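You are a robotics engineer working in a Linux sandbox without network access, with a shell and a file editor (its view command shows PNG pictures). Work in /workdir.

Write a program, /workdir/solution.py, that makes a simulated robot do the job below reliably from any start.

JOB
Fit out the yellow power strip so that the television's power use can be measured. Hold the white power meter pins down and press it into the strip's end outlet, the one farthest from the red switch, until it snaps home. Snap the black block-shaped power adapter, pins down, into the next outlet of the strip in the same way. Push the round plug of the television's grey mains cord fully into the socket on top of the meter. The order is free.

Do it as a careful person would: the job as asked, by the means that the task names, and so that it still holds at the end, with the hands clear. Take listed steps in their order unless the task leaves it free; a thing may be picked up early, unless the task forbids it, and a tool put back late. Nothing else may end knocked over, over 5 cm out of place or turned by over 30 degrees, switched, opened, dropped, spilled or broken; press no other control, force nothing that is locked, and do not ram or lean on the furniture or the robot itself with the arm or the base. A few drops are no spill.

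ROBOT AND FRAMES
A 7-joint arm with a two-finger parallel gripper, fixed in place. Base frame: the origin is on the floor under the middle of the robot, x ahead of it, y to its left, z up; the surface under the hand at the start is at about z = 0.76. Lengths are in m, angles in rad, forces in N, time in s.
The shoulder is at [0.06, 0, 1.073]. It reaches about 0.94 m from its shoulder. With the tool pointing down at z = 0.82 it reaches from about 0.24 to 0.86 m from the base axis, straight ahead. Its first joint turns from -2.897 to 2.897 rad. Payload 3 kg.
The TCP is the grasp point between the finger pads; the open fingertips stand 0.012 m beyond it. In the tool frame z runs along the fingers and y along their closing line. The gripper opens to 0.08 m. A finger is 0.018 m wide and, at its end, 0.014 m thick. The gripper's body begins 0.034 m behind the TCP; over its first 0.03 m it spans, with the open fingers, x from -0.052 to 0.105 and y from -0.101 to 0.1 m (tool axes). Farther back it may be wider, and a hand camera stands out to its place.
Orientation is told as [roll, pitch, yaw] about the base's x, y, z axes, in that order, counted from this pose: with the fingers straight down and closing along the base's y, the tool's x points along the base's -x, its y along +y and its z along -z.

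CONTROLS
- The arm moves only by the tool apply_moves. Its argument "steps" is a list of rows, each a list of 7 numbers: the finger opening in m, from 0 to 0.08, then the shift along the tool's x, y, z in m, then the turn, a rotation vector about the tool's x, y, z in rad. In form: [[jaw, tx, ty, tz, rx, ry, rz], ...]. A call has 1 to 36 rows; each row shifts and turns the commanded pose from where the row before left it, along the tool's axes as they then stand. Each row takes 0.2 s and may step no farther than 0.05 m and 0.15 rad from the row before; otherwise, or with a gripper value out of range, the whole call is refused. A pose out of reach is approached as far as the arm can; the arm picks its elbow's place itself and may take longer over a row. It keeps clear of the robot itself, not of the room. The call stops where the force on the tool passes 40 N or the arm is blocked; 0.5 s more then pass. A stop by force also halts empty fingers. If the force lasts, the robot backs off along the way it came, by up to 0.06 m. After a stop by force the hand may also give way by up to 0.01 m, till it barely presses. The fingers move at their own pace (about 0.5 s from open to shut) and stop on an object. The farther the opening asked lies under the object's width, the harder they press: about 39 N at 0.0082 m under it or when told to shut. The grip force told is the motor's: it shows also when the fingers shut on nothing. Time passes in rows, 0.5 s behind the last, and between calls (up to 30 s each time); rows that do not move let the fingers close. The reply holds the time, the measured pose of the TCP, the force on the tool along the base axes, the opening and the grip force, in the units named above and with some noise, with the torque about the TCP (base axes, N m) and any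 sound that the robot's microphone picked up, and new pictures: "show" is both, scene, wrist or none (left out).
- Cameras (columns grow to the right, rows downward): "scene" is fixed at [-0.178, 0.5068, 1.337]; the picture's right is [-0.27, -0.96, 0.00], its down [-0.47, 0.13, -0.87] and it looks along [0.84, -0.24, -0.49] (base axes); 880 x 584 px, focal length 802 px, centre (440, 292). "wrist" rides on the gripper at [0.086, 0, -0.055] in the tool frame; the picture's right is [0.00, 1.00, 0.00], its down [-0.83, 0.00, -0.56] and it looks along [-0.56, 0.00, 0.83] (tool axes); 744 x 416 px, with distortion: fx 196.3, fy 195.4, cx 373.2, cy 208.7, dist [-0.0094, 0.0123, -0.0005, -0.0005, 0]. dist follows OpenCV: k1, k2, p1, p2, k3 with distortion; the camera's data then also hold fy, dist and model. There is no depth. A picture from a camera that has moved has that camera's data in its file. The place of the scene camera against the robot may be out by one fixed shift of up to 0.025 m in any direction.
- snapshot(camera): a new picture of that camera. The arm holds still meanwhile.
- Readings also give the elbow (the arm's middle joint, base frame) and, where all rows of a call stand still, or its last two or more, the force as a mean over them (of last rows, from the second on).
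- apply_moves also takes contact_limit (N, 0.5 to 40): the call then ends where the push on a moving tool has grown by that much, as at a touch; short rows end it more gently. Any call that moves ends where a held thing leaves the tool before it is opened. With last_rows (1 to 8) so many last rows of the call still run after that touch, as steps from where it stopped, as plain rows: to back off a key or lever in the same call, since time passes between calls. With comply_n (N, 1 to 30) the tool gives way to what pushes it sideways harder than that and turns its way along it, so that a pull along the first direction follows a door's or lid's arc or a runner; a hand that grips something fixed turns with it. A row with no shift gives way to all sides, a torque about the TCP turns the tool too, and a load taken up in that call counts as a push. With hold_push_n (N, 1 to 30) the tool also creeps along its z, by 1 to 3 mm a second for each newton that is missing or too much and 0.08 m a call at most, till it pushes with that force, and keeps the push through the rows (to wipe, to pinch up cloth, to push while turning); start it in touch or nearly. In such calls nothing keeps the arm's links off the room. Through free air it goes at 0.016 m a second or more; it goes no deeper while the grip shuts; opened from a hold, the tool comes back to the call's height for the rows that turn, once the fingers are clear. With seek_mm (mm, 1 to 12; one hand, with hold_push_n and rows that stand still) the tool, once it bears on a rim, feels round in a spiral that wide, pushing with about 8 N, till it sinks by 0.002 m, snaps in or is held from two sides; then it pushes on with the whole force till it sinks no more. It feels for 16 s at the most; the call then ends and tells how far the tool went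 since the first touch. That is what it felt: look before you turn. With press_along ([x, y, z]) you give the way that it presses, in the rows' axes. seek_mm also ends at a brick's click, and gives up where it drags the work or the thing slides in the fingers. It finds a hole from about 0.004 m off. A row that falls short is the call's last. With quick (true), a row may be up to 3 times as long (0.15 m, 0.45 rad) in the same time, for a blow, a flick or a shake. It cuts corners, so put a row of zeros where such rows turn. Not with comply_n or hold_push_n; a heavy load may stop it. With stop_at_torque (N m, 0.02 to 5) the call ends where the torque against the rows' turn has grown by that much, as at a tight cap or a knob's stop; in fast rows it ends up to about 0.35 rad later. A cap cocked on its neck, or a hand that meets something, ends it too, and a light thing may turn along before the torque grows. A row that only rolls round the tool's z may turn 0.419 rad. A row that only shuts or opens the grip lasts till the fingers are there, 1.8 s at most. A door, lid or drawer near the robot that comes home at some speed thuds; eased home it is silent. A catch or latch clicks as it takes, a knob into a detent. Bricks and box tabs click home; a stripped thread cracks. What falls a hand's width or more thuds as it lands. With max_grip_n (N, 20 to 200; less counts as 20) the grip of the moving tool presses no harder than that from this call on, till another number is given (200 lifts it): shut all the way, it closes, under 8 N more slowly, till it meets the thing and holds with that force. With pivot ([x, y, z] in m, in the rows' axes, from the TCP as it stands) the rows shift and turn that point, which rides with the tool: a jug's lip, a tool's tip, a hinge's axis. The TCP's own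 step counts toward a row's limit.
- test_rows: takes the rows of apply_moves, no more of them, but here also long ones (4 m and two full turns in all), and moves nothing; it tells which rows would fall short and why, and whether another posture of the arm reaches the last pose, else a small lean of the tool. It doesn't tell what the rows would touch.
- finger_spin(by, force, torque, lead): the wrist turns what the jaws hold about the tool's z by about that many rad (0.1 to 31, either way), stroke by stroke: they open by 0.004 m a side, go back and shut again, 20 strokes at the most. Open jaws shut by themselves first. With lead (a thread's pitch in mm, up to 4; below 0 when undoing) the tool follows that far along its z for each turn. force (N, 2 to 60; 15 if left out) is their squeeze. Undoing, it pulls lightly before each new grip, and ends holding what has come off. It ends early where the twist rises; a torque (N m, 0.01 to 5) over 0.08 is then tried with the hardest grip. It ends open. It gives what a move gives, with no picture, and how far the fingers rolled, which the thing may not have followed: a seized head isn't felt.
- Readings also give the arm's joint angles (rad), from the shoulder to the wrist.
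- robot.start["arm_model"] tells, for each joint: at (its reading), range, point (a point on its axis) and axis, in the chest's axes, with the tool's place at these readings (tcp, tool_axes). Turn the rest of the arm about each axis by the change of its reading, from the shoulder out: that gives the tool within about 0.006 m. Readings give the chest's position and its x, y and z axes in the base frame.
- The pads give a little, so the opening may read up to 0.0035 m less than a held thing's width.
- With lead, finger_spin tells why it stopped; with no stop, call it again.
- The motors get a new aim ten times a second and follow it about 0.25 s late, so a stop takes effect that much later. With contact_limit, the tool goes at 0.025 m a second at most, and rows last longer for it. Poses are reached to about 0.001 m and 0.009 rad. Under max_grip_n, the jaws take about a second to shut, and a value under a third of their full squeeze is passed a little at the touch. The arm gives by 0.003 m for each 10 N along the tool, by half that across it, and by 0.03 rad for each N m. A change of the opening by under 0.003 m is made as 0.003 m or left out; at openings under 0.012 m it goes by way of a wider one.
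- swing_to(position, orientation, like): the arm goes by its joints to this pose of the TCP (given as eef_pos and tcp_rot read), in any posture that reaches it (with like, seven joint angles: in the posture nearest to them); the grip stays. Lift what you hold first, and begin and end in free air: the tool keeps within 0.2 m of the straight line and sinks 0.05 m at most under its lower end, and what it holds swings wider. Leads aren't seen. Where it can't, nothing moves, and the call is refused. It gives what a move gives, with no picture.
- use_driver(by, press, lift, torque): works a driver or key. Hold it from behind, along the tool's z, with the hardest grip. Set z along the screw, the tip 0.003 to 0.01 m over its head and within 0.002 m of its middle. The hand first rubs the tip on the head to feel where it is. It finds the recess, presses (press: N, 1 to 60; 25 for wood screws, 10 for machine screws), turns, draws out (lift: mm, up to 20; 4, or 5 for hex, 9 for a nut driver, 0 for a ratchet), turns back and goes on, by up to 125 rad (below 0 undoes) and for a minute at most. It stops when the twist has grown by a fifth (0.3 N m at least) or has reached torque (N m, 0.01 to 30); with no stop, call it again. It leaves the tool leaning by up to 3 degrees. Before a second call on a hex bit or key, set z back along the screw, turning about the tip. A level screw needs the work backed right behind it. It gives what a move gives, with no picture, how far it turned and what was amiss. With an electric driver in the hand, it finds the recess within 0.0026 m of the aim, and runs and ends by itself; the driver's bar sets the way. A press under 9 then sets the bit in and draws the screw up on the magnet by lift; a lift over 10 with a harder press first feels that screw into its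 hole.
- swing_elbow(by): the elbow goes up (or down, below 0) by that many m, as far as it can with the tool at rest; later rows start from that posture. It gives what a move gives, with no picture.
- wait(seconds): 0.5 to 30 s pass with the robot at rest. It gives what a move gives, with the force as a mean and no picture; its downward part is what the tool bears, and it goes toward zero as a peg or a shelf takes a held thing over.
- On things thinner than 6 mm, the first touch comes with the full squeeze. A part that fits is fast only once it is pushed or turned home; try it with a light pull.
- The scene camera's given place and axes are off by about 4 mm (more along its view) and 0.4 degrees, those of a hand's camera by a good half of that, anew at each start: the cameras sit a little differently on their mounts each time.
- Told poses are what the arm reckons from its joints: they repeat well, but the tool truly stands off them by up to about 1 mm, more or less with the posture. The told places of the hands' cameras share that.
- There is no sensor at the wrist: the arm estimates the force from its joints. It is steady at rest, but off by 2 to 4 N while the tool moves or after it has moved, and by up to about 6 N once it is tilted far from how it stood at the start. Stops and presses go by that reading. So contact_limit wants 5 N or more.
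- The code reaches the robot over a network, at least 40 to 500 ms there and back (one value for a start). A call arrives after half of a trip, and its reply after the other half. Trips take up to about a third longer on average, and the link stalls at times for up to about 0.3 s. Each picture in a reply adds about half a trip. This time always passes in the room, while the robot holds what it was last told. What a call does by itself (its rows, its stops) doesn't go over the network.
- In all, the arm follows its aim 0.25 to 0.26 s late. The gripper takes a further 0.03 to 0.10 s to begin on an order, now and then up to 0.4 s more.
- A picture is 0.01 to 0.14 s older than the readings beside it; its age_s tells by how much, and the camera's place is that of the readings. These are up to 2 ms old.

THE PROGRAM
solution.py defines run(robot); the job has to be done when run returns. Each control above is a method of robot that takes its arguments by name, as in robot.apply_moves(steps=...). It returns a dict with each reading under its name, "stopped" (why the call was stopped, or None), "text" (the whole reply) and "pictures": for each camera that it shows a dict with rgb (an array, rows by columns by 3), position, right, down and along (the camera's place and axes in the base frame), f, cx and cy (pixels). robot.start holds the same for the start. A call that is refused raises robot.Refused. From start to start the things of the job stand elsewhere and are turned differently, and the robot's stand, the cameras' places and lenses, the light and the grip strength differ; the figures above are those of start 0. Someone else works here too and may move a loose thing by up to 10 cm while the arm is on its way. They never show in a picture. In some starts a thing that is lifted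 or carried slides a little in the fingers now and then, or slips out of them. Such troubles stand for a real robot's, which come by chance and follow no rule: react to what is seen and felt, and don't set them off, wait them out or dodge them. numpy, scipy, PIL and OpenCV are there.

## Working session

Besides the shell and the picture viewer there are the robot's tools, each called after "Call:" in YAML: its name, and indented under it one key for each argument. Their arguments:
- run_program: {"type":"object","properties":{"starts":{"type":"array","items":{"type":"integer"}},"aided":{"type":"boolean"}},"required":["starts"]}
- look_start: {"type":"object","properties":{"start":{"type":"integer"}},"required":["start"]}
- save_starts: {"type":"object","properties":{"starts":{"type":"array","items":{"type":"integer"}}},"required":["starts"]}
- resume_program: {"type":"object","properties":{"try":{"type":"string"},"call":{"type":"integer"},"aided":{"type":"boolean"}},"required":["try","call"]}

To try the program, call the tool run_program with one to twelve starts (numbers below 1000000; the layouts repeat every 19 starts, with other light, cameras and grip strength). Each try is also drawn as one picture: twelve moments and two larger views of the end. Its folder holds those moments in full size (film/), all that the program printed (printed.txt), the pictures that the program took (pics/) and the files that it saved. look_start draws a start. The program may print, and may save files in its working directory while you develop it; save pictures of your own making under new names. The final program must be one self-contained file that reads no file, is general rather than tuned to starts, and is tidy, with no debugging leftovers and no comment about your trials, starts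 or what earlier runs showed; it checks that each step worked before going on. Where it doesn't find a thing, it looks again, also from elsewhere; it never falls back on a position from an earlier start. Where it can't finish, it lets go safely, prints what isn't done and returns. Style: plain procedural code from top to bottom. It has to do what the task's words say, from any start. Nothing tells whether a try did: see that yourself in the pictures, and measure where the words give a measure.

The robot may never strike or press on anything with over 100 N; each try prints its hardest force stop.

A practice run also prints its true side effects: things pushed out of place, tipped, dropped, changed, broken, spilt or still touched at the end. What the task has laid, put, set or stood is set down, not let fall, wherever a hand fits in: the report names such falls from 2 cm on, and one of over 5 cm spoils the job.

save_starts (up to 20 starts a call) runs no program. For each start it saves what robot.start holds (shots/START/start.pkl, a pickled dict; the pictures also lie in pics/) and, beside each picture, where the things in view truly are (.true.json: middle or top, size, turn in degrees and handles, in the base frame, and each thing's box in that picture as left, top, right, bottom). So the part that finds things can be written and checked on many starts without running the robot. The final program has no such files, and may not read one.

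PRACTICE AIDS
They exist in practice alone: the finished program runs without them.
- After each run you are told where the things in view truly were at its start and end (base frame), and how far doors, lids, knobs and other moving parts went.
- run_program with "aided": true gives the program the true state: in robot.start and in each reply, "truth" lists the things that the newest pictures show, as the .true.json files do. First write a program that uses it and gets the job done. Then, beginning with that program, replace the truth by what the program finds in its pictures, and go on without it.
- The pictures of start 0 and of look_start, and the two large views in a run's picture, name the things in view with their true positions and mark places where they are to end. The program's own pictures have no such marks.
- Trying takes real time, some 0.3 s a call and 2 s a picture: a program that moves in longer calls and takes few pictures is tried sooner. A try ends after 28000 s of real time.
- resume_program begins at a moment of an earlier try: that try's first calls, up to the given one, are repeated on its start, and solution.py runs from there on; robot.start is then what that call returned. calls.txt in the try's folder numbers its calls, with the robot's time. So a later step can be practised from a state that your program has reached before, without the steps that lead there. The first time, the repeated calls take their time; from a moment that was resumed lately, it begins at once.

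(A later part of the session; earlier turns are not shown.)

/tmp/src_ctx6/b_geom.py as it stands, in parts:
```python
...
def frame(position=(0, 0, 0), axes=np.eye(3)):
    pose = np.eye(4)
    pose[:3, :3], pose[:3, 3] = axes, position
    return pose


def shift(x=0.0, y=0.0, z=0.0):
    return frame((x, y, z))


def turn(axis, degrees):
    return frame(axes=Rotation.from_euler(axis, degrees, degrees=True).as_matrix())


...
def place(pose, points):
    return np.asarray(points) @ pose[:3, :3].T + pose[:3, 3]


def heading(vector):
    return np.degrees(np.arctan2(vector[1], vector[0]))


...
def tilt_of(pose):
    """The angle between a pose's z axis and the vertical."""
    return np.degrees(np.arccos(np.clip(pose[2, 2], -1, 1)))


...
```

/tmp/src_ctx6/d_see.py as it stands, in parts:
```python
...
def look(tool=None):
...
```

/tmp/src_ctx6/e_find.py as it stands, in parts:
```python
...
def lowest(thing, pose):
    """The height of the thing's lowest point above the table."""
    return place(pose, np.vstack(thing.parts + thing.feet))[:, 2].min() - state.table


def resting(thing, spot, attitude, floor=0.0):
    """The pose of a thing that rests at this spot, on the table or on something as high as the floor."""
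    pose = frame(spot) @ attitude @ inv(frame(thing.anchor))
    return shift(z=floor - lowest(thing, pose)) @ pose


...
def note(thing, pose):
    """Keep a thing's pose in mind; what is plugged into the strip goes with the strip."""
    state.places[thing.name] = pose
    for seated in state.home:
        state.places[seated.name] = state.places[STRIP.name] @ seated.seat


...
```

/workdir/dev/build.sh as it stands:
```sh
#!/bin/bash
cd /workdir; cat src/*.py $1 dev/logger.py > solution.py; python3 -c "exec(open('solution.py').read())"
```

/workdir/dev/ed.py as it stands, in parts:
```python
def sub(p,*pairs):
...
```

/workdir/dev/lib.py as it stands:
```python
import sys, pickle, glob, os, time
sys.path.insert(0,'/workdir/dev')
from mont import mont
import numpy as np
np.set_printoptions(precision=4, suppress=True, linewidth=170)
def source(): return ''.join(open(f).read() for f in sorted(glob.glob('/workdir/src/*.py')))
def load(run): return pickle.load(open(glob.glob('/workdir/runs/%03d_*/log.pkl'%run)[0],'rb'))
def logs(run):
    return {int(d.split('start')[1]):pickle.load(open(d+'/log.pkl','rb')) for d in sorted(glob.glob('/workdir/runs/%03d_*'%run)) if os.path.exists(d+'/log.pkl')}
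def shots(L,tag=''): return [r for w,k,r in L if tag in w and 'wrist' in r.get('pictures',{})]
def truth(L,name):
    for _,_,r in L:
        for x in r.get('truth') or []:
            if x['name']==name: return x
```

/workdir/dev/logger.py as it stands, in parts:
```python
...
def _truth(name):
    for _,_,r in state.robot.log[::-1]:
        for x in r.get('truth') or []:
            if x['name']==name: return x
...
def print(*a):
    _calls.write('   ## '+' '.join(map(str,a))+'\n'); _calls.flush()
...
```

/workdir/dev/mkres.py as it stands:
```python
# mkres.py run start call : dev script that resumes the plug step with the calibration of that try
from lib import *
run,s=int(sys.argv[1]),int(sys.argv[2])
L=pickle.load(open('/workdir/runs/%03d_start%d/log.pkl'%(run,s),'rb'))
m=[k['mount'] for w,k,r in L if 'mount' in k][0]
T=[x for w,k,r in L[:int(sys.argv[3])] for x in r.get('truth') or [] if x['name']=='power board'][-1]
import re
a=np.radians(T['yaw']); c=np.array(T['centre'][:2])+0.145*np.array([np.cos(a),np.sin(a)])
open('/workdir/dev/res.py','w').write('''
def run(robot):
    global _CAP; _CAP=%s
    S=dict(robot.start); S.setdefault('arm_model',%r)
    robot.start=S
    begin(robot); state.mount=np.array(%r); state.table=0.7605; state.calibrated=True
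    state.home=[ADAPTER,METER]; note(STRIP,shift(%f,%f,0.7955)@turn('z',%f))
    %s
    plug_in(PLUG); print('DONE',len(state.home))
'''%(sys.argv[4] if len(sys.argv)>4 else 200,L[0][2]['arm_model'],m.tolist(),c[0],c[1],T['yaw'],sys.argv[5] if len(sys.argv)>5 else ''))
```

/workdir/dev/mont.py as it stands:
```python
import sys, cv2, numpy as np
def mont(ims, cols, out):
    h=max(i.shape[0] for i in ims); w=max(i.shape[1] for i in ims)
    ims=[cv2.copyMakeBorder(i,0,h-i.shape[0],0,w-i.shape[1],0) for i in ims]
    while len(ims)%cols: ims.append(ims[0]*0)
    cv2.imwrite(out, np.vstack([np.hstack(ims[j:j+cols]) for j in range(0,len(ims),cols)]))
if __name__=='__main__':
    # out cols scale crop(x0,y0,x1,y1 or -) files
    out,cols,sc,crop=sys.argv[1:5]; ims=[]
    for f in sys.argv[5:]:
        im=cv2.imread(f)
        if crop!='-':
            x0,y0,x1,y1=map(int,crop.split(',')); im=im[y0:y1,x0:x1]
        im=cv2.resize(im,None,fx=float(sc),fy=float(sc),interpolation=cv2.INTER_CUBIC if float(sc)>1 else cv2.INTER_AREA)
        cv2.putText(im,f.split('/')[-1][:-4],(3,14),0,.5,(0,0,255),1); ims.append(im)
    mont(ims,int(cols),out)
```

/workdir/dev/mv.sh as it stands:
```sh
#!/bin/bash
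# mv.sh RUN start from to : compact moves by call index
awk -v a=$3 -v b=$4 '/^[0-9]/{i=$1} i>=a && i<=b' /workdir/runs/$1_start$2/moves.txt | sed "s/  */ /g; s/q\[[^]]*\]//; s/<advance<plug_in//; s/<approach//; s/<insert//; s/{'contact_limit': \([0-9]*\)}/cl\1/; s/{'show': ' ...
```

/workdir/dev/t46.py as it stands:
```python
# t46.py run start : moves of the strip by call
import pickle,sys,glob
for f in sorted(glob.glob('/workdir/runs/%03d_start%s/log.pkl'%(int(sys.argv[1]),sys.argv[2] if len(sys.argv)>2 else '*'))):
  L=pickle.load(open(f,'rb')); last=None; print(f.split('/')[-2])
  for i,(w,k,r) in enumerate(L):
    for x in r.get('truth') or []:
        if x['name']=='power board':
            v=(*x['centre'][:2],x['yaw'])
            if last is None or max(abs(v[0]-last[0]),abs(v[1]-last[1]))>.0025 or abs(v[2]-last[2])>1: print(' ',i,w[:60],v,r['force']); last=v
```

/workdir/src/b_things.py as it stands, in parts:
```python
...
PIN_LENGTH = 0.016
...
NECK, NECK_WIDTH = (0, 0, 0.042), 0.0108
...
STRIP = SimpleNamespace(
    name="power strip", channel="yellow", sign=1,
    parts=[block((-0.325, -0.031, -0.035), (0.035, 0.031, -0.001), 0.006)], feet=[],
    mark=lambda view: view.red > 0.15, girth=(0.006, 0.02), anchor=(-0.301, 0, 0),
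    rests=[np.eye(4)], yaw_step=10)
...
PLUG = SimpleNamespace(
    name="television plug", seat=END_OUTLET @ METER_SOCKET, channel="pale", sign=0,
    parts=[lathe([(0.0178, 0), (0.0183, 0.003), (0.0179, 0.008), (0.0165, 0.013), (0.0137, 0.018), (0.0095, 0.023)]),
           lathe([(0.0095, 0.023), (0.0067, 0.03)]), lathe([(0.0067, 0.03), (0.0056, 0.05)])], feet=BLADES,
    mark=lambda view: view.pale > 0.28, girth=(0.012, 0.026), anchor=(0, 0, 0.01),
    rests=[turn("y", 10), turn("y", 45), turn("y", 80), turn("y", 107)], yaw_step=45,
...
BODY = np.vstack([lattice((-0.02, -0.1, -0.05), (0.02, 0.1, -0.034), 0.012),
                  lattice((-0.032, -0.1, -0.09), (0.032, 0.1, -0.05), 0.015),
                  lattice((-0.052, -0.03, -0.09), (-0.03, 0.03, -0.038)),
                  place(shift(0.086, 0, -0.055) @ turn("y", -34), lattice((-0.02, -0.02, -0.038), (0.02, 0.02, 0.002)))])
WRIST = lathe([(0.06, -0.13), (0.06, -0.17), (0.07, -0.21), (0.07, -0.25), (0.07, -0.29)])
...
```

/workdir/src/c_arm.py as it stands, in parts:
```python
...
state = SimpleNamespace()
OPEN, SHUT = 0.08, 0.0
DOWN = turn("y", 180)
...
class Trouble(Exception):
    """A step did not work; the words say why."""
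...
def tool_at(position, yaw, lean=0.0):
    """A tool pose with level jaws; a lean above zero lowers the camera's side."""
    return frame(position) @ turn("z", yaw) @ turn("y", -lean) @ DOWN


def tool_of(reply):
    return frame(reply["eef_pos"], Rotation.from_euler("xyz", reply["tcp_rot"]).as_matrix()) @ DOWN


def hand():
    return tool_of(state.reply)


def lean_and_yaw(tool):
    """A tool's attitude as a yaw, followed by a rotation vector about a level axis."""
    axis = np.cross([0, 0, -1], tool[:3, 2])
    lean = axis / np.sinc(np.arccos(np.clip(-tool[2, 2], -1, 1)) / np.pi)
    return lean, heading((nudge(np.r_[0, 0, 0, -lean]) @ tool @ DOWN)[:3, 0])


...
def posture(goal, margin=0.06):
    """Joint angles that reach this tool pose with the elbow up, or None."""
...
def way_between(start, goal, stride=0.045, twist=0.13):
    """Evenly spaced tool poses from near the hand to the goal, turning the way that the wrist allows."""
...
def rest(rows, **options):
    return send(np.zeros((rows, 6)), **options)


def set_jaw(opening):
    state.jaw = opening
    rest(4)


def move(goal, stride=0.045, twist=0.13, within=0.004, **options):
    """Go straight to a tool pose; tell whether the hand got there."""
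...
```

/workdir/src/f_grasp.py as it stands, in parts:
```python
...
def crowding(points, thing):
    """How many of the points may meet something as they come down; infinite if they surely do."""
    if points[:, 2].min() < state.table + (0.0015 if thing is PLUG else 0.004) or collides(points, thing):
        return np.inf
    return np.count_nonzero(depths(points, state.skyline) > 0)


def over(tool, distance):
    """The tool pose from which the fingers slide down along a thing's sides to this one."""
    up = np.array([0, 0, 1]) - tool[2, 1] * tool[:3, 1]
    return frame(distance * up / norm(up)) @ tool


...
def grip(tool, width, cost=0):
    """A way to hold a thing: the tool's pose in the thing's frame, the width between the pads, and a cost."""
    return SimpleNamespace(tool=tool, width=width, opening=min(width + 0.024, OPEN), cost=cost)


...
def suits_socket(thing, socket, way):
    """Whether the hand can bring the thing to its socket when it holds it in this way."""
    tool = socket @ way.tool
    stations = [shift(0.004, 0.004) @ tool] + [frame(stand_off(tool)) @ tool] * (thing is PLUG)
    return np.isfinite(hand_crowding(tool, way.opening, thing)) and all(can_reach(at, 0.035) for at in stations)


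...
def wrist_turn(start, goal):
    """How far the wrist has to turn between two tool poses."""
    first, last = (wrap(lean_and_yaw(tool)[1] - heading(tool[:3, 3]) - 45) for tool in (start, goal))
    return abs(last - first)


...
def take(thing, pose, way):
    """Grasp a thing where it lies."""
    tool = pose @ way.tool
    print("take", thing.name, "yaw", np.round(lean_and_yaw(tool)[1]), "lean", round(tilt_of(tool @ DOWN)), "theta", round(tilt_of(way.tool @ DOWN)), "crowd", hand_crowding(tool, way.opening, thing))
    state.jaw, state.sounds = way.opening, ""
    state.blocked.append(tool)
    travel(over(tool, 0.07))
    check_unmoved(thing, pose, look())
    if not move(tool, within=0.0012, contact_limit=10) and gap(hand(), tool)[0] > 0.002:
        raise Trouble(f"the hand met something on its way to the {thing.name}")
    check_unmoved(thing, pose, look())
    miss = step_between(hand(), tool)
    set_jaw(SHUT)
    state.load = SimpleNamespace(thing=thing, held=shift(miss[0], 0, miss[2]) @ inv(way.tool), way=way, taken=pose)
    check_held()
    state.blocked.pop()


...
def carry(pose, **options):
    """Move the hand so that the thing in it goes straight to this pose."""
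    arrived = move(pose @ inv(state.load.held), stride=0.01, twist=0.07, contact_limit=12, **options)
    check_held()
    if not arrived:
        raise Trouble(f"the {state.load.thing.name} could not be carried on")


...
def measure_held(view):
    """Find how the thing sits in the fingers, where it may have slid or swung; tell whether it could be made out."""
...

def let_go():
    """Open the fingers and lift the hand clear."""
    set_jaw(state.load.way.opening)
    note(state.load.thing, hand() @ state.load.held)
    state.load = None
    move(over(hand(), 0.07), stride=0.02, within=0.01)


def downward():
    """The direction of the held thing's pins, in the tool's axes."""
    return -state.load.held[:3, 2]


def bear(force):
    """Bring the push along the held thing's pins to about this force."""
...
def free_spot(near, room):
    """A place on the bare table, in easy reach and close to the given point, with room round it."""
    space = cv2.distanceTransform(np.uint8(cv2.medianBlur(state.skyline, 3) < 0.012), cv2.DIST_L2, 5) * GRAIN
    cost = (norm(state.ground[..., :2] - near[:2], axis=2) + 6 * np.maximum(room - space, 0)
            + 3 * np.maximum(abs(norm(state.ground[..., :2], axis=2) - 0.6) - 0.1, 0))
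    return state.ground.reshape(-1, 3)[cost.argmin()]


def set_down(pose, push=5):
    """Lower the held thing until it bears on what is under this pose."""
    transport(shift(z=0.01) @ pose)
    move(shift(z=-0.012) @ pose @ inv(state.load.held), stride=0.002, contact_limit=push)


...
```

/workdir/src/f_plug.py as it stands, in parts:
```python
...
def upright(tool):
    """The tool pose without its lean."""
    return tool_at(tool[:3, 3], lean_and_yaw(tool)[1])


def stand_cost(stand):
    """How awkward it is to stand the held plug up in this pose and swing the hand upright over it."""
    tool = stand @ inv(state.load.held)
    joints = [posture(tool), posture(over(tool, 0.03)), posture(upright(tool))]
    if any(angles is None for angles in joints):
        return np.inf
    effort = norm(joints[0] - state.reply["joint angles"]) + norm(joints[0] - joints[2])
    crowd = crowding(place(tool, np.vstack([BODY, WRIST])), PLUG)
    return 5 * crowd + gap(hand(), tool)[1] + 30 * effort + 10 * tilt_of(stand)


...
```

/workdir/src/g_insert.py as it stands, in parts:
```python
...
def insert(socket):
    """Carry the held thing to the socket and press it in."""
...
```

View /workdir/v/a.png

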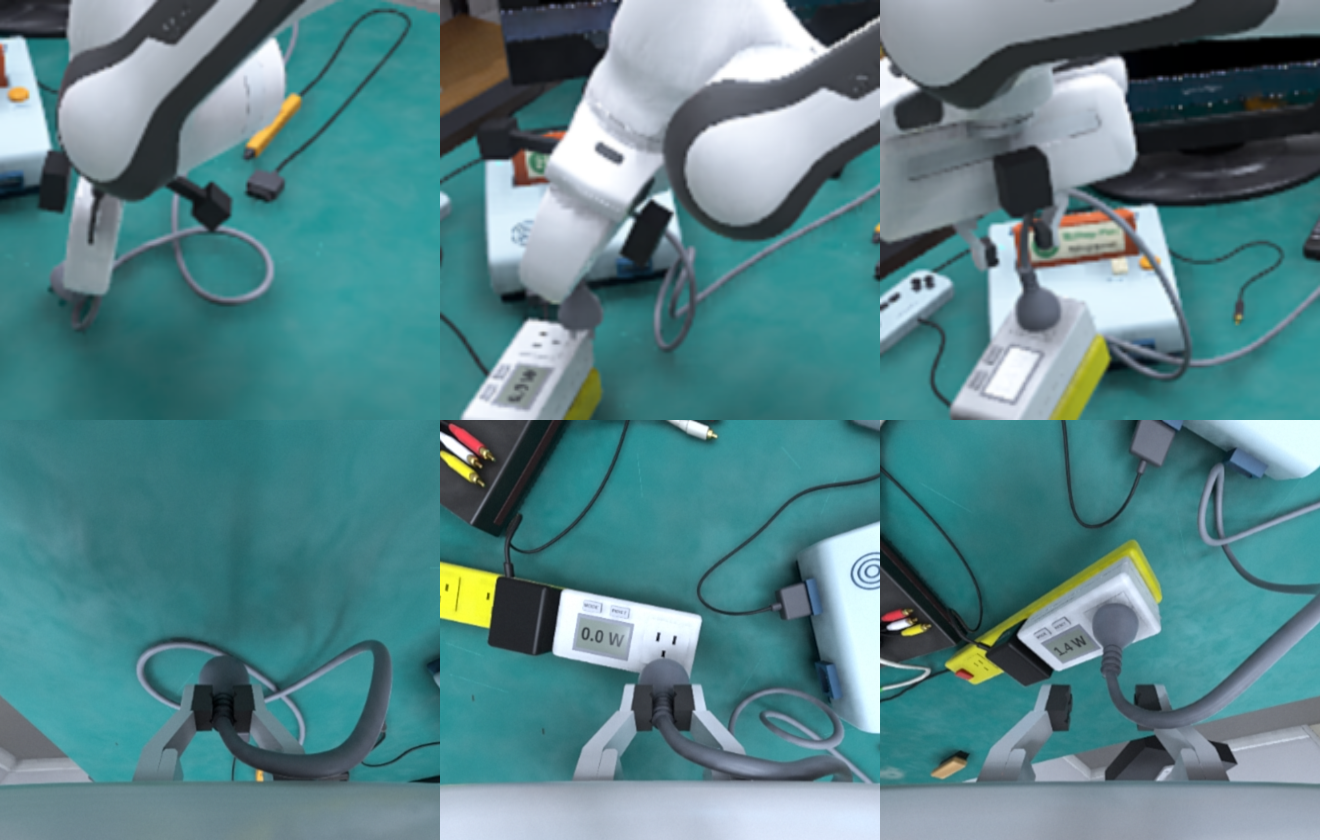

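```bash
cd /workdir; cat > dev/t47.py <<'E'
from lib import *
exec(source())
for f in sorted(glob.glob('/workdir/runs/0*_start*/log.pkl')):
    run=int(f.split('/')[-2][:3])
    if run<int(sys.argv[1]): continue
    L=pickle.load(open(f,'rb')); t=None
    for i,(w,k,r) in enumerate(L):
        if w.startswith('set_jaw<take') : t=i
        if w.startswith('set_jaw<let_go') and t and L[i-1][2]['opening']<.015 and i+3<len(L):
            y=np.degrees(np.unwrap(np.radians([lean_and_yaw(tool_of(x[2]))[1] for x in L[t:i]])))
            print(f.split('/')[-2],i,w[15:23],'spin',round(y[-1]-y[0]),'lean',round(tilt_of(tool_of(r)@DOWN)),[x[2]['force'] for x in L[i:i+3]])
E
python3 dev/t47.py 24
```

```text
025_start13 251 advance< spin -215 lean 2 [[-0.5, -0.2, 0.9], [-0.1, -1.3, 1.3], [0.9, 1.0, 0.1]]
025_start17 372 advance< spin 65 lean 21 [[-1.9, 2.2, 1.5], [-0.4, 1.0, 1.9], [-0.1, 2.0, 0.8]]
025_start4 223 advance< spin 117 lean 43 [[-3.5, 0.0, 2.0], [-4.0, -0.1, 0.9], [-2.8, 1.0, 0.9]]
025_start9 310 advance< spin 83 lean 1 [[0.1, 0.9, 1.8], [-0.4, 0.2, 0.1], [0.2, -0.6, 1.4]]
026_start10 316 advance< spin 57 lean 15 [[-0.8, -0.8, 3.8], [-0.4, -0.4, 2.2], [-0.4, 0.5, -0.2]]
026_start16 488 put_back spin 23 lean 2 [[-1.0, 3.3, 0.2], [-1.0, 1.6, -0.5], [-1.1, 1.8, -0.4]]
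026_start16 673 put_back spin 19 lean 3 [[-0.1, 1.0, 0.5], [-0.3, 2.4, -0.1], [-0.7, 2.6, -0.1]]
026_start16 774 advance< spin -261 lean 32 [[-1.2, 1.7, 0.3], [-0.4, 0.4, 0.4], [-2.0, 0.8, -0.7]]
026_start16 857 advance< spin 0 lean 0 [[-1.2, 1.4, -1.0], [-0.8, 2.5, -1.9], [0.2, 1.2, -0.2]]
026_start6 298 advance< spin -126 lean 34 [[-1.0, -0.1, -0.2], [0.6, 0.9, 0.4], [-0.2, 1.6, -0.6]]
026_start9 265 advance< spin 62 lean 1 [[0.1, -0.2, 1.9], [-0.7, 0.1, -0.5], [-1.1, 0.0, 0.3]]
028_start10 281 advance< spin 119 lean 2 [[-0.9, -1.0, 1.3], [-1.1, -0.5, 2.2], [-0.1, -0.5, 0.7]]
028_start11 293 advance< spin 81 lean 3 [[1.6, 1.5, 2.3], [0.3, 2.2, 0.9], [0.5, 1.5, 0.9]]
028_start12 270 advance< spin -130 lean 3 [[-0.7, 0.6, 2.1], [1.0, 0.4, 0.7], [-1.9, -0.7, -0.9]]
028_start14 310 advance< spin -156 lean 10 [[-0.5, -0.1, -0.7], [0.8, -1.3, -1.3], [1.3, 0.8, -1.5]]
028_start16 381 advance< spin 125 lean 3 [[0.2, 1.0, 0.8], [0.1, -0.8, 0.1], [0.8, 1.9, -2.1]]
028_start2 345 advance< spin 35 lean 8 [[0.3, -1.7, 0.0], [0.4, -1.4, 0.2], [0.2, -0.8, -1.7]]
028_start3 272 advance< spin -143 lean 14 [[0.5, 2.1, 0.3], [0.6, 1.9, -1.9], [0.9, 1.8, -2.5]]
028_start8 556 advance< spin -117 lean 7 [[0.9, 0.8, 1.6], [0.4, -0.5, -2.3], [0.1, -0.4, -0.7]]
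030_start114 261 put_back spin -296 lean 35 [[-0.3, -1.8, -0.3], [0.2, -0.1, 0.2], [0.0, 0.2, 0.2]]
030_start115 284 advance< spin 63 lean 4 [[-1.3, -0.7, 1.4], [-1.8, -0.3, 0.9], [-1.4, -0.9, 0.4]]
030_start118 309 advance< spin 119 lean 43 [[-0.7, -0.9, -0.2], [-0.6, 0.7, -1.0], [-0.7, 0.5, -1.5]]
030_start119 289 advance< spin -209 lean 0 [[-1.0, 0.4, 0.4], [-0.1, -0.2, 0.1], [-1.0, 0.0, -0.2]]
030_start121 254 advance< spin -129 lean 45 [[-2.0, 0.5, 1.3], [-1.7, 0.9, 0.8], [-1.8, 0.5, -0.6]]
030_start127 399 put_back spin 10 lean 61 [[1.7, -2.7, 0.4], [1.9, -2.6, -1.3], [1.9, -2.5, -1.2]]
030_start127 488 advance< spin 136 lean 44 [[0.5, -1.5, 1.3], [-0.6, -1.8, -0.3], [-1.9, -2.5, -2.0]]
030_start129 261 advance< spin -94 lean 3 [[-0.4, 0.8, 2.1], [-2.0, -1.2, -1.0], [0.0, 0.8, -0.1]]
030_start131 255 advance< spin 68 lean 22 [[1.2, -0.9, -0.9], [2.7, -1.7, -0.3], [1.3, -0.6, -1.7]]
030_start132 305 advance< spin 186 lean 4 [[0.9, -1.8, 1.6], [0.8, -1.7, -0.6], [0.4, -0.9, 1.1]]
034_start114 137 advance< spin 198 lean 31 [[-1.7, -0.6, -1.0], [-1.8, -0.5, -6.4], [-2.9, 1.2, -10.4]]
```

```bash
cd /workdir; python3 - <<'E'
import sys; sys.path.insert(0,'dev')
from ed import sub
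sub('f_grasp.py',(('def let_go(','def downward('),'''def rise_freely():
    """Lift the hand bit by bit; tell whether it got clear without a cord tugging at it."""
    for _ in range(5):
        move(over(hand(), 0.022), within=0.01)
        rest(2)
        print("rise", state.reply["force"])
        if state.reply["force"][2] < -4:
            return False
    return True


def let_go():
    """Open the fingers and lift the hand clear; if the plug's cord has wound round it, turn it back first."""
    load, pose = state.load, hand() @ state.load.held
    set_jaw(load.way.opening)
    note(load.thing, pose)
    state.load, low = None, over(hand(), 0.025)
    if load.thing is not PLUG:
        move(over(hand(), 0.07), stride=0.02, within=0.01)
    elif not rise_freely():
        move(low, within=0.01)
        move(tool_at(place(pose, NECK) + [0, 0, 0.035], load.yaw), within=0.01, contact_limit=10)
        rise_freely()


'''),
('way=way, taken=pose)','way=way, taken=pose,\n                                 yaw=lean_and_yaw(tool)[1])'))
sub('f_plug.py',(('def stand_cost(',None),'''def stand_cost(stand, socket):
    """How awkward it is to stand the held plug up in this pose, swing the hand upright and go on to the socket."""
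    tool = stand @ inv(state.load.held)
    joints = [posture(tool), posture(over(tool, 0.03)), posture(upright(tool))]
    if any(angles is None for angles in joints):
        return np.inf
    effort = norm(joints[0] - state.reply["joint angles"]) + norm(joints[0] - joints[2])
    crowd = crowding(place(tool, np.vstack([BODY, WRIST])), PLUG)
    return 5 * crowd + 30 * effort + 10 * tilt_of(stand) + wrist_turn(tool, socket @ inv(state.load.held))


def ready_for(socket, most_lean):
    """Whether the hand can bring the plug to the socket as it holds it now, leaning no more than this."""
    way = grip(inv(state.load.held), NECK_WIDTH)
    return tilt_of(way.tool @ DOWN) < most_lean and suits_socket(PLUG, socket, way)


def swing_upright(socket):
    """Press the held plug onto the table, and swing the hand about its neck toward the vertical."""
    load, neck = state.load, place(state.load.held, NECK)
    pose = hand() @ load.held
    stand = shift(*place(pose, (0, 0, -PIN_LENGTH))) @ turn("z", lean_and_yaw(pose @ DOWN)[1]) @ shift(z=PIN_LENGTH)
    for tool in way_between(hand(), upright(hand()), twist=0.25)[1:]:
        bear(25)
        over_pins = np.r_[place(stand, NECK)[:2], place(hand(), neck)[2]]
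        move(frame(over_pins - place(tool, neck)) @ tool, twist=0.06, within=0.01)
        load.held = frame(neck - place(inv(hand()) @ stand, NECK)) @ inv(hand()) @ stand
        print("stood", state.reply["force"], round(tilt_of(hand() @ DOWN)), _truth("television plug")["tilt"])
        if ready_for(socket, 25):
            break
    carry(shift(z=0.02) @ stand)
    measure_held(look())


def straighten(socket):
    """If the hand leans too much for the socket, stand the plug on its pins and swing the hand upright over it."""
    spot = free_spot(place(state.load.taken, PLUG.anchor), 0.06)
    for _ in range(4):
        if ready_for(socket, 55):
            return
        facing = turn("z", heading(state.load.held[2, :3]))
        stand = min((resting(PLUG, spot, turn("z", yaw) @ facing @ turn("y", tilt) @ inv(facing))
                     for yaw in range(0, 360, 15) for tilt in (0, 7, 14)), key=lambda stand: stand_cost(stand, socket))
        print("stand", stand_cost(stand, socket), np.round(spot, 3), lean_and_yaw(stand @ inv(state.load.held)), tilt_of(stand))
        if np.isinf(stand_cost(stand, socket)):
            break
        set_down(stand)
        swing_upright(socket)
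    raise Trouble("the plug cannot be straightened in the fingers")


'''))
E
cat > dev/res2.py <<'E'

def probe():
    state.swivel=1.3; state.jaw=0.0348
    way=grip(np.eye(4),NECK_WIDTH); pose=shift(0.6186,0.522,0.839)@turn('z',-28)
    state.load=SimpleNamespace(thing=PLUG,held=inv(hand())@pose,way=way,yaw=55)
    let_go(); look()
E
python3 dev/mkres.py 34 114 136 60 "return probe()"; cat dev/res2.py >> dev/res.py; dev/build.sh dev/res.py; head -3 runs/034_start114/calls.txt; wc -l runs/034_start114/calls.txt
```

```text
1 5.7 s swing_to
2 6.9 s apply_moves
3 9.9 s swing_to
434 runs/034_start114/calls.txt
```

Call:
resume_program:
  try: "034_start114"
  call: 400
  aided: true

```text
start 114: the program ran to its end; ended at 839 s after 18 calls; force stops 0; side effects: none; picture: runs/035_start114/film.png
truly, at the start (base frame, m): second board outlet middle [0.493, 0.57, 0.794], turned -33.0 degrees; right board outlet middle [0.6, 0.5, 0.794], turned -33.0 degrees; television plug middle [0.626, 0.359, 0.783], turned 152.0 degrees; meter outlet middle [0.427, 0.336, 0.82], turned -52.0 degrees; meter reset key middle [0.416, 0.381, 0.81], slid to -0.0 (shut 0.0, open 0.001); power meter middle [0.409, 0.359, 0.782], turned -52.0 degrees; meter mode key middle [0.402, 0.4, 0.804], slid to -0.0 (shut 0.0, open 0.001); power adapter middle [0.379, 0.506, 0.791], turned -45.0 degrees; light pen plug middle [0.732, 0.168, 0.767], turned 45.0 degrees
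truly, at the end (base frame, m): television plug middle [0.615, 0.51, 0.857], turned -30.0 degrees; meter outlet middle [0.615, 0.509, 0.838], turned -30.0 degrees; meter reset key middle [0.588, 0.548, 0.84], slid to -0.0 (shut 0.0, open 0.001); meter mode key middle [0.567, 0.56, 0.84], slid to -0.0 (shut 0.0, open 0.001); power meter middle [0.583, 0.528, 0.809], turned -30.0 degrees; power adapter middle [0.501, 0.574, 0.81], turned -31.0 degrees; gamepad plug middle [0.756, 0.521, 0.791], turned -91.0 degrees; power board middle [0.488, 0.585, 0.777], turned -31.0 degrees; gamepad cord middle [0.772, 0.595, 0.767]; console power switch middle [0.862, 0.434, 0.832], slid to 0.012 (shut 0.0, open 0.012); console reset button middle [0.862, 0.402, 0.831], slid to -0.0 (shut 0.0, open 0.003); game cartridge middle [0.901, 0.474, 0.828], turned -91.0 degrees; phono plug middle [0.719, 0.736, 0.765], turned -37.0 degrees; adapter cord middle [0.785, 0.702, 0.771]; phono plug middle [0.731, 0.75, 0.765], turned -27.0 degrees; sixteen-bit game console middle [0.891, 0.474, 0.794], turned -91.0 degrees
truly, parts that move: meter reset key slides from 0 (shut) to 1 (open) mm: -0 at the start, -0 to -0 on the way, -0 at the end; meter mode key slides from 0 (shut) to 1 (open) mm: -0 at the start, -0 to -0 on the way, -0 at the end; console reset button slides from 0 (shut) to 3 (open) mm: -0 at the start, -0 to -0 on the way, -0 at the end; console power switch slides from 0 (shut) to 12 (open) mm: 12 at the start, 12 to 12 on the way, 12 at the end; universal remote mute key slides from 0 (shut) to 1 (open) mm: -0 at the start, -0 to -0 on the way, -0 at the end; universal remote louder key slides from 0 (shut) to 1 (open) mm: -0 at the start, -0 to -0 on the way, -0 at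 the end
```

```bash
cd /workdir; W=150 dev/mv.sh 035 114 0 60 | grep -v 'rise_freely<let_go<probe  n2' | cut -c1-140; python3 dev/t46.py 35
```

```text
1 set_jaw<let_go<probe  n4 p[0.6204, 0.5223, 0.8854] r[ -2.5 31.3 -107.8] F[-2.5, -1.5, -1.0] op0.0347  
2 move<rise_freely<let_go<probe  n1 p[0.6212, 0.5203, 0.9035] r[ -3.1 30.8 -108.2] F[-2.2, -2.1, -3.5] op0.035  
 ## rise [-0.7, -1.0, -3.2]
4 move<rise_freely<let_go<probe  n1 p[0.6214, 0.5213, 0.9245] r[ -3.3 30.7 -108.2] F[-1.3, -0.3, -7.7] op0.0347  
 ## rise [-1.8, -0.3, -8.0]
6 move<let_go<probe  n1 p[0.6228, 0.5208, 0.9113] r[ -2.6 31.7 -108. ] F[-1.1, -1.6, -5.1] op0.0353  
7 move<let_go<probe cl10 n27 p[0.6175, 0.5228, 0.9171] r[-0.4 0.1 55.2] F[2.5, -0.4, 0.6] op0.0353  
8 move<rise_freely<let_go<probe  n1 p[0.6179, 0.5229, 0.9391] r[-0.4 0. 55.4] F[-1.1, -1.0, -0.2] op0.035  
 ## rise [-1.6, -1.0, 0.0]
10 move<rise_freely<let_go<probe  n1 p[0.617, 0.5228, 0.9609] r[-0.4 0.1 55.4] F[0.1, -0.7, -1.5] op0.035  
 ## rise [1.2, -0.8, -1.1]
12 move<rise_freely<let_go<probe  n1 p[0.617, 0.5233, 0.9837] r[-0.4 0. 55.4] F[-0.3, 0.1, -0.7] op0.035  
 ## rise [-0.5, 0.2, -0.6]
14 move<rise_freely<let_go<probe  n1 p[0.6167, 0.5231, 1.0049] r[-0.4 0. 55.4] F[-1.1, -0.9, -1.0] op0.035  
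 ## rise [-0.6, -1.0, -1.0]
16 move<rise_freely<let_go<probe  n1 p[0.6161, 0.5237, 1.0267] r[-0.4 0.1 55.4] F[-1.0, -0.7, -0.4] op0.035  
 ## rise [-0.7, -0.4, -0.3]
18 look<probe  n1 p[0.6166, 0.5239, 1.0274] r[-0.4 0. 55.4] F[-0.7, -0.4, -0.3] op0.035  
035_start114
  0 start (0.488, 0.591, -28.0) [-1.7, 2.3, 4.3]
  4 move<rise_freely<let_go<probe (0.494, 0.59, -28.0) [-1.3, -0.3, -7.7]
  7 move<let_go<probe (0.488, 0.585, -31.0) [2.5, -0.4, 0.6]
```

```bash
cd /workdir; cat > dev/d8.py <<'E'

# practice of recoveries: let the plug go on its way
_CAP=800
_real_check=check_held
_rng=None; _left=[1]; _d=[None]
def check_held():
    global _rng
    import traceback
    load=state.load
    if load.thing is PLUG and _left[0] and any(f.name=='approach' for f in traceback.extract_stack()):
        if _d[0] is None: _d[0]=np.random.default_rng(int(state.robot.start['eef_pos'][0]*1e4)).choice([0.03,0.05,0.08,0.12])
        d=norm((hand()@load.held-state.places[STRIP.name])[:2,3])
        if d<_d[0]:
            _left[0]-=1; print('DROP at',round(d,3),round(lowest(PLUG,hand()@load.held),3))
            set_jaw(0.025); rest(3); move(shift(z=0.03)@hand()); set_jaw(SHUT)
    _real_check()
E
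dev/build.sh dev/d8.py
```

```text
(no output)
```

Call:
run_program:
  starts: [116,117,120,122,123,124]
  aided: true

```text
start 116: the program ran to its end; ended at 683 s after 380 calls; force stops 0; side effects: none; picture: runs/036_start116/film.png
truly, at the start (base frame, m): second board outlet middle [0.563, 0.57, 0.794], turned -33.0 degrees; right board outlet middle [0.671, 0.5, 0.794], turned -33.0 degrees; television plug middle [0.629, 0.297, 0.793], turned -51.0 degrees; meter outlet middle [0.497, 0.337, 0.82], turned -52.0 degrees; meter reset key middle [0.487, 0.382, 0.81], slid to -0.0 (shut 0.0, open 0.001); meter mode key middle [0.472, 0.4, 0.804], slid to -0.0 (shut 0.0, open 0.001); power meter middle [0.48, 0.359, 0.782], turned -52.0 degrees; power adapter middle [0.45, 0.506, 0.791], turned -45.0 degrees; power board middle [0.549, 0.579, 0.777], turned -33.0 degrees; power board switch middle [0.418, 0.664, 0.796], turned to 12.0 degrees (shut -12.0, open 12.0)
truly, at the end (base frame, m): television plug middle [0.674, 0.499, 0.857], turned -33.0 degrees; meter outlet middle [0.673, 0.498, 0.838], turned -33.0 degrees; meter reset key middle [0.647, 0.538, 0.84], slid to -0.0 (shut 0.0, open 0.001); meter mode key middle [0.627, 0.551, 0.84], slid to -0.0 (shut 0.0, open 0.001); power meter middle [0.642, 0.518, 0.809], turned -33.0 degrees; power adapter middle [0.561, 0.566, 0.811], turned -33.0 degrees; gamepad plug middle [0.826, 0.521, 0.791], turned -91.0 degrees; power board middle [0.549, 0.578, 0.777], turned -33.0 degrees; gamepad cord middle [0.843, 0.595, 0.767]; game cartridge middle [0.971, 0.474, 0.828], turned -91.0 degrees; phono plug middle [0.789, 0.736, 0.765], turned -37.0 degrees; sixteen-bit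 game console middle [0.961, 0.474, 0.794], turned -91.0 degrees; adapter cord middle [0.855, 0.702, 0.771]; phono plug middle [0.802, 0.75, 0.765], turned -27.0 degrees; power board switch middle [0.418, 0.663, 0.796], turned to 12.0 degrees (shut -12.0, open 12.0); phono plug middle [0.92, 0.312, 0.765], turned 164.0 degrees
truly, parts that move: meter reset key slides from 0 (shut) to 1 (open) mm: -0 at the start, -0 to -0 on the way, -0 at the end; meter mode key slides from 0 (shut) to 1 (open) mm: -0 at the start, -0 to -0 on the way, -0 at the end; power board switch turns from -12 (shut) to 12 (open) degrees: 12 at the start, 12 to 12 on the way, 12 at the end; console power switch slides from 0 (shut) to 12 (open) mm: 12 at the start, 12 to 12 on the way, 12 at the end; console reset button slides from 0 (shut) to 3 (open) mm: -0 at the start, -0 to -0 on the way, -0 at the end

start 117: the program ran to its end; ended at 845 s after 391 calls; force stops 0; side effects: none; picture: runs/036_start117/film.png
truly, at the start (base frame, m): second board outlet middle [0.493, 0.57, 0.794], turned -33.0 degrees; right board outlet middle [0.6, 0.5, 0.794], turned -33.0 degrees; television plug middle [0.774, 0.25, 0.793], turned 108.0 degrees; meter outlet middle [0.427, 0.337, 0.82], turned -52.0 degrees
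truly, at the end (base frame, m): television plug middle [0.603, 0.499, 0.857], turned -33.0 degrees; meter outlet middle [0.602, 0.498, 0.838], turned -33.0 degrees; meter reset key middle [0.577, 0.538, 0.84], slid to -0.0 (shut 0.0, open 0.001); meter mode key middle [0.557, 0.551, 0.84], slid to -0.0 (shut 0.0, open 0.001); power meter middle [0.572, 0.518, 0.809], turned -33.0 degrees; power adapter middle [0.491, 0.567, 0.811], turned -33.0 degrees; gamepad plug middle [0.756, 0.521, 0.791], turned -91.0 degrees; power board middle [0.478, 0.579, 0.777], turned -33.0 degrees; gamepad cord middle [0.772, 0.595, 0.767]; game cartridge middle [0.901, 0.474, 0.828], turned -91.0 degrees; phono plug middle [0.718, 0.736, 0.765], turned -37.0 degrees; sixteen-bit game console middle [0.891, 0.474, 0.794], turned -91.0 degrees; adapter cord middle [0.785, 0.703, 0.771]; phono plug middle [0.731, 0.75, 0.765], turned -27.0 degrees; phono plug middle [0.849, 0.312, 0.765], turned 164.0 degrees; universal remote right key middle [0.767, 0.786, 0.779], slid to -0.0 (shut 0.0, open 0.001)
truly, parts that move: television remote power key slides from 0 (shut) to 1 (open) mm: -0 at the start, -0 to -0 on the way, -0 at the end; television remote source key slides from 0 (shut) to 1 (open) mm: -0 at the start, -0 to -0 on the way, -0 at the end; meter reset key slides from 0 (shut) to 1 (open) mm: -0 at the start, -0 to -0 on the way, -0 at the end; console reset button slides from 0 (shut) to 3 (open) mm: -0 at the start, -0 to -0 on the way, -0 at the end; television remote one key slides from 0 (shut) to 1 (open) mm: -0 at the start, -0 to -0 on the way, -0 at the end; television remote two key slides from 0 (shut) to 1 (open) mm: -0 at the start, -0 to -0 on the way, -0 at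 the end; television remote four key slides from 0 (shut) to 1 (open) mm: -0 at the start, -0 to -0 on the way, -0 at the end; meter mode key slides from 0 (shut) to 1 (open) mm: -0 at the start, -0 to -0 on the way, -0 at the end

start 120: the program ran to its end; ended at 751 s after 383 calls; force stops 0; side effects: none; picture: runs/036_start120/film.png
truly, at the start (base frame, m): second board outlet middle [0.457, 0.535, 0.794], turned -33.0 degrees; right board outlet middle [0.565, 0.465, 0.794], turned -33.0 degrees; television plug middle [0.54, 0.331, 0.783], turned 62.0 degrees; meter outlet middle [0.391, 0.301, 0.82], turned -52.0 degrees; power adapter middle [0.343, 0.471, 0.791], turned -45.0 degrees; meter mode key middle [0.366, 0.365, 0.804], slid to -0.0 (shut 0.0, open 0.001); meter reset key middle [0.381, 0.346, 0.81], slid to -0.0 (shut 0.0, open 0.001); power meter middle [0.374, 0.323, 0.782], turned -52.0 degrees; power board switch middle [0.312, 0.628, 0.796], turned to 12.0 degrees (shut -12.0, open 12.0); power board middle [0.443, 0.544, 0.777], turned -33.0 degrees
truly, at the end (base frame, m): television plug middle [0.57, 0.466, 0.857], turned -33.0 degrees; meter outlet middle [0.569, 0.465, 0.838], turned -33.0 degrees; meter reset key middle [0.543, 0.505, 0.84], slid to -0.0 (shut 0.0, open 0.001); meter mode key middle [0.523, 0.518, 0.84], slid to -0.0 (shut 0.0, open 0.001); power meter middle [0.538, 0.485, 0.809], turned -33.0 degrees; power adapter middle [0.456, 0.532, 0.811], turned -33.0 degrees; gamepad plug middle [0.72, 0.486, 0.791], turned -91.0 degrees; power board middle [0.444, 0.545, 0.777], turned -33.0 degrees; gamepad cord middle [0.737, 0.56, 0.767]; game cartridge middle [0.865, 0.439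, 0.828], turned -91.0 degrees; phono plug middle [0.683, 0.701, 0.765], turned -37.0 degrees; adapter cord middle [0.749, 0.666, 0.771]; sixteen-bit game console middle [0.855, 0.439, 0.794], turned -91.0 degrees; phono plug middle [0.696, 0.715, 0.765], turned -27.0 degrees; power board switch middle [0.312, 0.628, 0.796], turned to 12.0 degrees (shut -12.0, open 12.0); phono plug middle [0.814, 0.277, 0.765], turned 164.0 degrees
truly, parts that move: meter mode key slides from 0 (shut) to 1 (open) mm: -0 at the start, -0 to -0 on the way, -0 at the end; meter reset key slides from 0 (shut) to 1 (open) mm: -0 at the start, -0 to -0 on the way, -0 at the end; power board switch turns from -12 (shut) to 12 (open) degrees: 12 at the start, 12 to 12 on the way, 12 at the end; console power switch slides from 0 (shut) to 12 (open) mm: 12 at the start, 12 to 12 on the way, 12 at the end; console reset button slides from 0 (shut) to 3 (open) mm: -0 at the start, -0 to -0 on the way, -0 at the end

start 122: the program ran to its end; ended at 701 s after 378 calls; force stops 0; side effects: none; picture: runs/036_start122/film.png
truly, at the start (base frame, m): second board outlet middle [0.493, 0.57, 0.794], turned -33.0 degrees; right board outlet middle [0.6, 0.5, 0.794], turned -33.0 degrees; television plug middle [0.745, 0.271, 0.793], turned 78.0 degrees; meter outlet middle [0.427, 0.337, 0.82], turned -52.0 degrees; meter reset key middle [0.416, 0.382, 0.81], slid to -0.0 (shut 0.0, open 0.001); meter mode key middle [0.402, 0.4, 0.804], slid to -0.0 (shut 0.0, open 0.001); power meter middle [0.409, 0.359, 0.782], turned -52.0 degrees; power adapter middle [0.379, 0.506, 0.791], turned -45.0 degrees; power board middle [0.478, 0.579, 0.777], turned -33.0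 degrees
truly, at the end (base frame, m): television plug middle [0.601, 0.493, 0.857], turned -34.0 degrees; meter outlet middle [0.6, 0.492, 0.838], turned -34.0 degrees; meter reset key middle [0.576, 0.532, 0.84], slid to -0.0 (shut 0.0, open 0.001); meter mode key middle [0.556, 0.546, 0.84], slid to -0.0 (shut 0.0, open 0.001); power meter middle [0.57, 0.512, 0.809], turned -34.0 degrees; power adapter middle [0.49, 0.563, 0.811], turned -34.0 degrees; gamepad plug middle [0.756, 0.521, 0.791], turned -91.0 degrees; power board middle [0.478, 0.575, 0.777], turned -34.0 degrees; gamepad cord middle [0.772, 0.595, 0.767]; console power switch middle [0.862, 0.435, 0.832], slid to 0.012 (shut 0.0, open 0.012); console reset button middle [0.862, 0.403, 0.831], slid to -0.0 (shut 0.0, open 0.003); game cartridge middle [0.901, 0.474, 0.828], turned -91.0 degrees; phono plug middle [0.718, 0.736, 0.765], turned -37.0 degrees; sixteen-bit game console middle [0.891, 0.474, 0.794], turned -91.0 degrees; adapter cord middle [0.784, 0.701, 0.771]; phono plug middle [0.731, 0.75, 0.765], turned -27.0 degrees
truly, parts that move: meter reset key slides from 0 (shut) to 1 (open) mm: -0 at the start, -0 to -0 on the way, -0 at the end; meter mode key slides from 0 (shut) to 1 (open) mm: -0 at the start, -0 to -0 on the way, -0 at the end; power board switch turns from -12 (shut) to 12 (open) degrees: 12 at the start, 12 to 12 on the way, 12 at the end; console power switch slides from 0 (shut) to 12 (open) mm: 12 at the start, 12 to 12 on the way, 12 at the end; console reset button slides from 0 (shut) to 3 (open) mm: -0 at the start, -0 to -0 on the way, -0 at the end; universal remote mute key slides from 0 (shut) to 1 (open) mm: -0 at the start, -0 to -0 on the way,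 -0 at the end; universal remote louder key slides from 0 (shut) to 1 (open) mm: -0 at the start, -0 to -0 on the way, -0 at the end; television remote power key slides from 0 (shut) to 1 (open) mm: -0 at the start, -0 to -0 on the way, -0 at the end

start 123: the program ran to its end; ended at 695 s after 386 calls; force stops 1, the hardest at 40 N; side effects: none; picture: runs/036_start123/film.png
truly, at the start (base frame, m): second board outlet middle [0.528, 0.535, 0.794], turned -33.0 degrees; right board outlet middle [0.636, 0.465, 0.794], turned -33.0 degrees; television plug middle [0.664, 0.383, 0.793], turned -105.0 degrees; meter outlet middle [0.462, 0.301, 0.82], turned -52.0 degrees; light pen plug middle [0.767, 0.132, 0.767], turned 45.0 degrees
truly, at the end (base frame, m): television plug middle [0.638, 0.459, 0.858], turned -33.0 degrees; meter outlet middle [0.637, 0.459, 0.838], turned -33.0 degrees; meter reset key middle [0.611, 0.499, 0.84], slid to -0.0 (shut 0.0, open 0.001); meter mode key middle [0.591, 0.512, 0.84], slid to -0.0 (shut 0.0, open 0.001); power meter middle [0.606, 0.479, 0.809], turned -33.0 degrees; power adapter middle [0.526, 0.529, 0.811], turned -34.0 degrees; gamepad plug middle [0.791, 0.486, 0.791], turned -91.0 degrees; power board middle [0.514, 0.541, 0.777], turned -34.0 degrees; gamepad cord middle [0.808, 0.559, 0.767]; console power switch middle [0.898, 0.399, 0.832], slid to 0.012 (shut 0.0, open 0.012); game cartridge middle [0.936, 0.438, 0.828], turned -91.0 degrees; phono plug middle [0.754, 0.7, 0.765], turned -37.0 degrees; sixteen-bit game console middle [0.926, 0.438, 0.794], turned -91.0 degrees; adapter cord middle [0.821, 0.667, 0.771]; power board switch middle [0.384, 0.628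, 0.796], turned to 12.0 degrees (shut -12.0, open 12.0); phono plug middle [0.767, 0.715, 0.765], turned -27.0 degrees
truly, parts that move: meter reset key slides from 0 (shut) to 1 (open) mm: -0 at the start, -0 to -0 on the way, -0 at the end; meter mode key slides from 0 (shut) to 1 (open) mm: -0 at the start, -0 to -0 on the way, -0 at the end; console reset button slides from 0 (shut) to 3 (open) mm: -0 at the start, -0 to -0 on the way, -0 at the end; console power switch slides from 0 (shut) to 12 (open) mm: 12 at the start, 12 to 12 on the way, 12 at the end; television remote power key slides from 0 (shut) to 1 (open) mm: -0 at the start, -0 to -0 on the way, -0 at the end; power board switch turns from -12 (shut) to 12 (open) degrees: 12 at the start, 12 to 12 on the way, 12 at the end; universal remote mute key slides from 0 (shut) to 1 (open) mm: -0 at the start, -0 to -0 on the way, -0 at the end

start 124: the program ran to its end; ended at 1652 s after 800 calls; force stops 0; side effects: none; picture: runs/036_start124/film.png
truly, at the start (base frame, m): second board outlet middle [0.458, 0.535, 0.794], turned -33.0 degrees; right board outlet middle [0.565, 0.465, 0.794], turned -33.0 degrees; television plug middle [0.474, 0.344, 0.793], turned -153.0 degrees; meter outlet middle [0.396, 0.302, 0.82], turned -50.0 degrees; meter reset key middle [0.384, 0.346, 0.81], slid to -0.0 (shut 0.0, open 0.001); meter mode key middle [0.369, 0.364, 0.804], slid to -0.0 (shut 0.0, open 0.001); power meter middle [0.378, 0.323, 0.782], turned -50.0 degrees; power adapter middle [0.344, 0.471, 0.791], turned -45.0 degrees; power board middle [0.443, 0.544, 0.777], turned -33.0 degrees; light pen plug middle [0.696, 0.132, 0.767], turned 45.0 degrees
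truly, at the end (base frame, m): television plug middle [0.568, 0.464, 0.857], turned -33.0 degrees; meter outlet middle [0.567, 0.463, 0.838], turned -33.0 degrees; coiled av lead middle [0.409, 0.773, 0.806], turned -53.0 degrees; power adapter middle [0.456, 0.532, 0.811], turned -33.0 degrees; power board switch middle [0.312, 0.628, 0.796], turned to 12.0 degrees (shut -12.0, open 12.0); meter mode key middle [0.521, 0.515, 0.84], slid to -0.0 (shut 0.0, open 0.001); short white lead middle [0.381, 0.853, 0.806]; coiled component lead middle [0.443, 0.889, 0.825], turned -59.0 degrees; coiled lead middle [0.467, 0.87, 0.808], turned -37.0 degrees; meter reset key middle [0.541, 0.502, 0.84], slid to -0.0 (shut 0.0, open 0.001); power board middle [0.443, 0.544, 0.777], turned -33.0 degrees; disc player middle [0.41, 0.856, 0.779], turned -52.0 degrees; white lead middle [0.466, 0.905, 0.804]; power meter middle [0.536, 0.483, 0.809], turned -33.0 degrees; white lead middle [0.471, 0.913, 0.806]; phono plug middle [0.683, 0.7, 0.765], turned -37.0 degrees
truly, parts that move: meter reset key slides from 0 (shut) to 1 (open) mm: -0 at the start, -0 to -0 on the way, -0 at the end; meter mode key slides from 0 (shut) to 1 (open) mm: -0 at the start, -0 to -0 on the way, -0 at the end; power board switch turns from -12 (shut) to 12 (open) degrees: 12 at the start, 12 to 12 on the way, 12 at the end; console power switch slides from 0 (shut) to 12 (open) mm: 12 at the start, 12 to 12 on the way, 12 at the end; console reset button slides from 0 (shut) to 3 (open) mm: -0 at the start, -0 to -0 on the way, -0 at the end; television remote power key slides from 0 (shut) to 1 (open) mm: -0 at the start, -0 to -0 on the way, -0 at the end; television remote one key slides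 from 0 (shut) to 1 (open) mm: -0 at the start, -0 to -0 on the way, -0 at the end; television remote source key slides from 0 (shut) to 1 (open) mm: -0 at the start, -0 to -0 on the way, -0 at the end
CRASH s(steps=rows, **options)
                  ~~~~~~~~~~~~~~~~~~~~~~~^^^^^^^^^^^^^^^^^^^^^^^
  File "solution.py", line 1503, in call
    if len(s.log)>globals().get('_CAP',620): raise SystemError('dev cap')
                                             ^^^^^^^^^^^^^^^^^^^^^^^^^^^^
SystemError: dev cap
```

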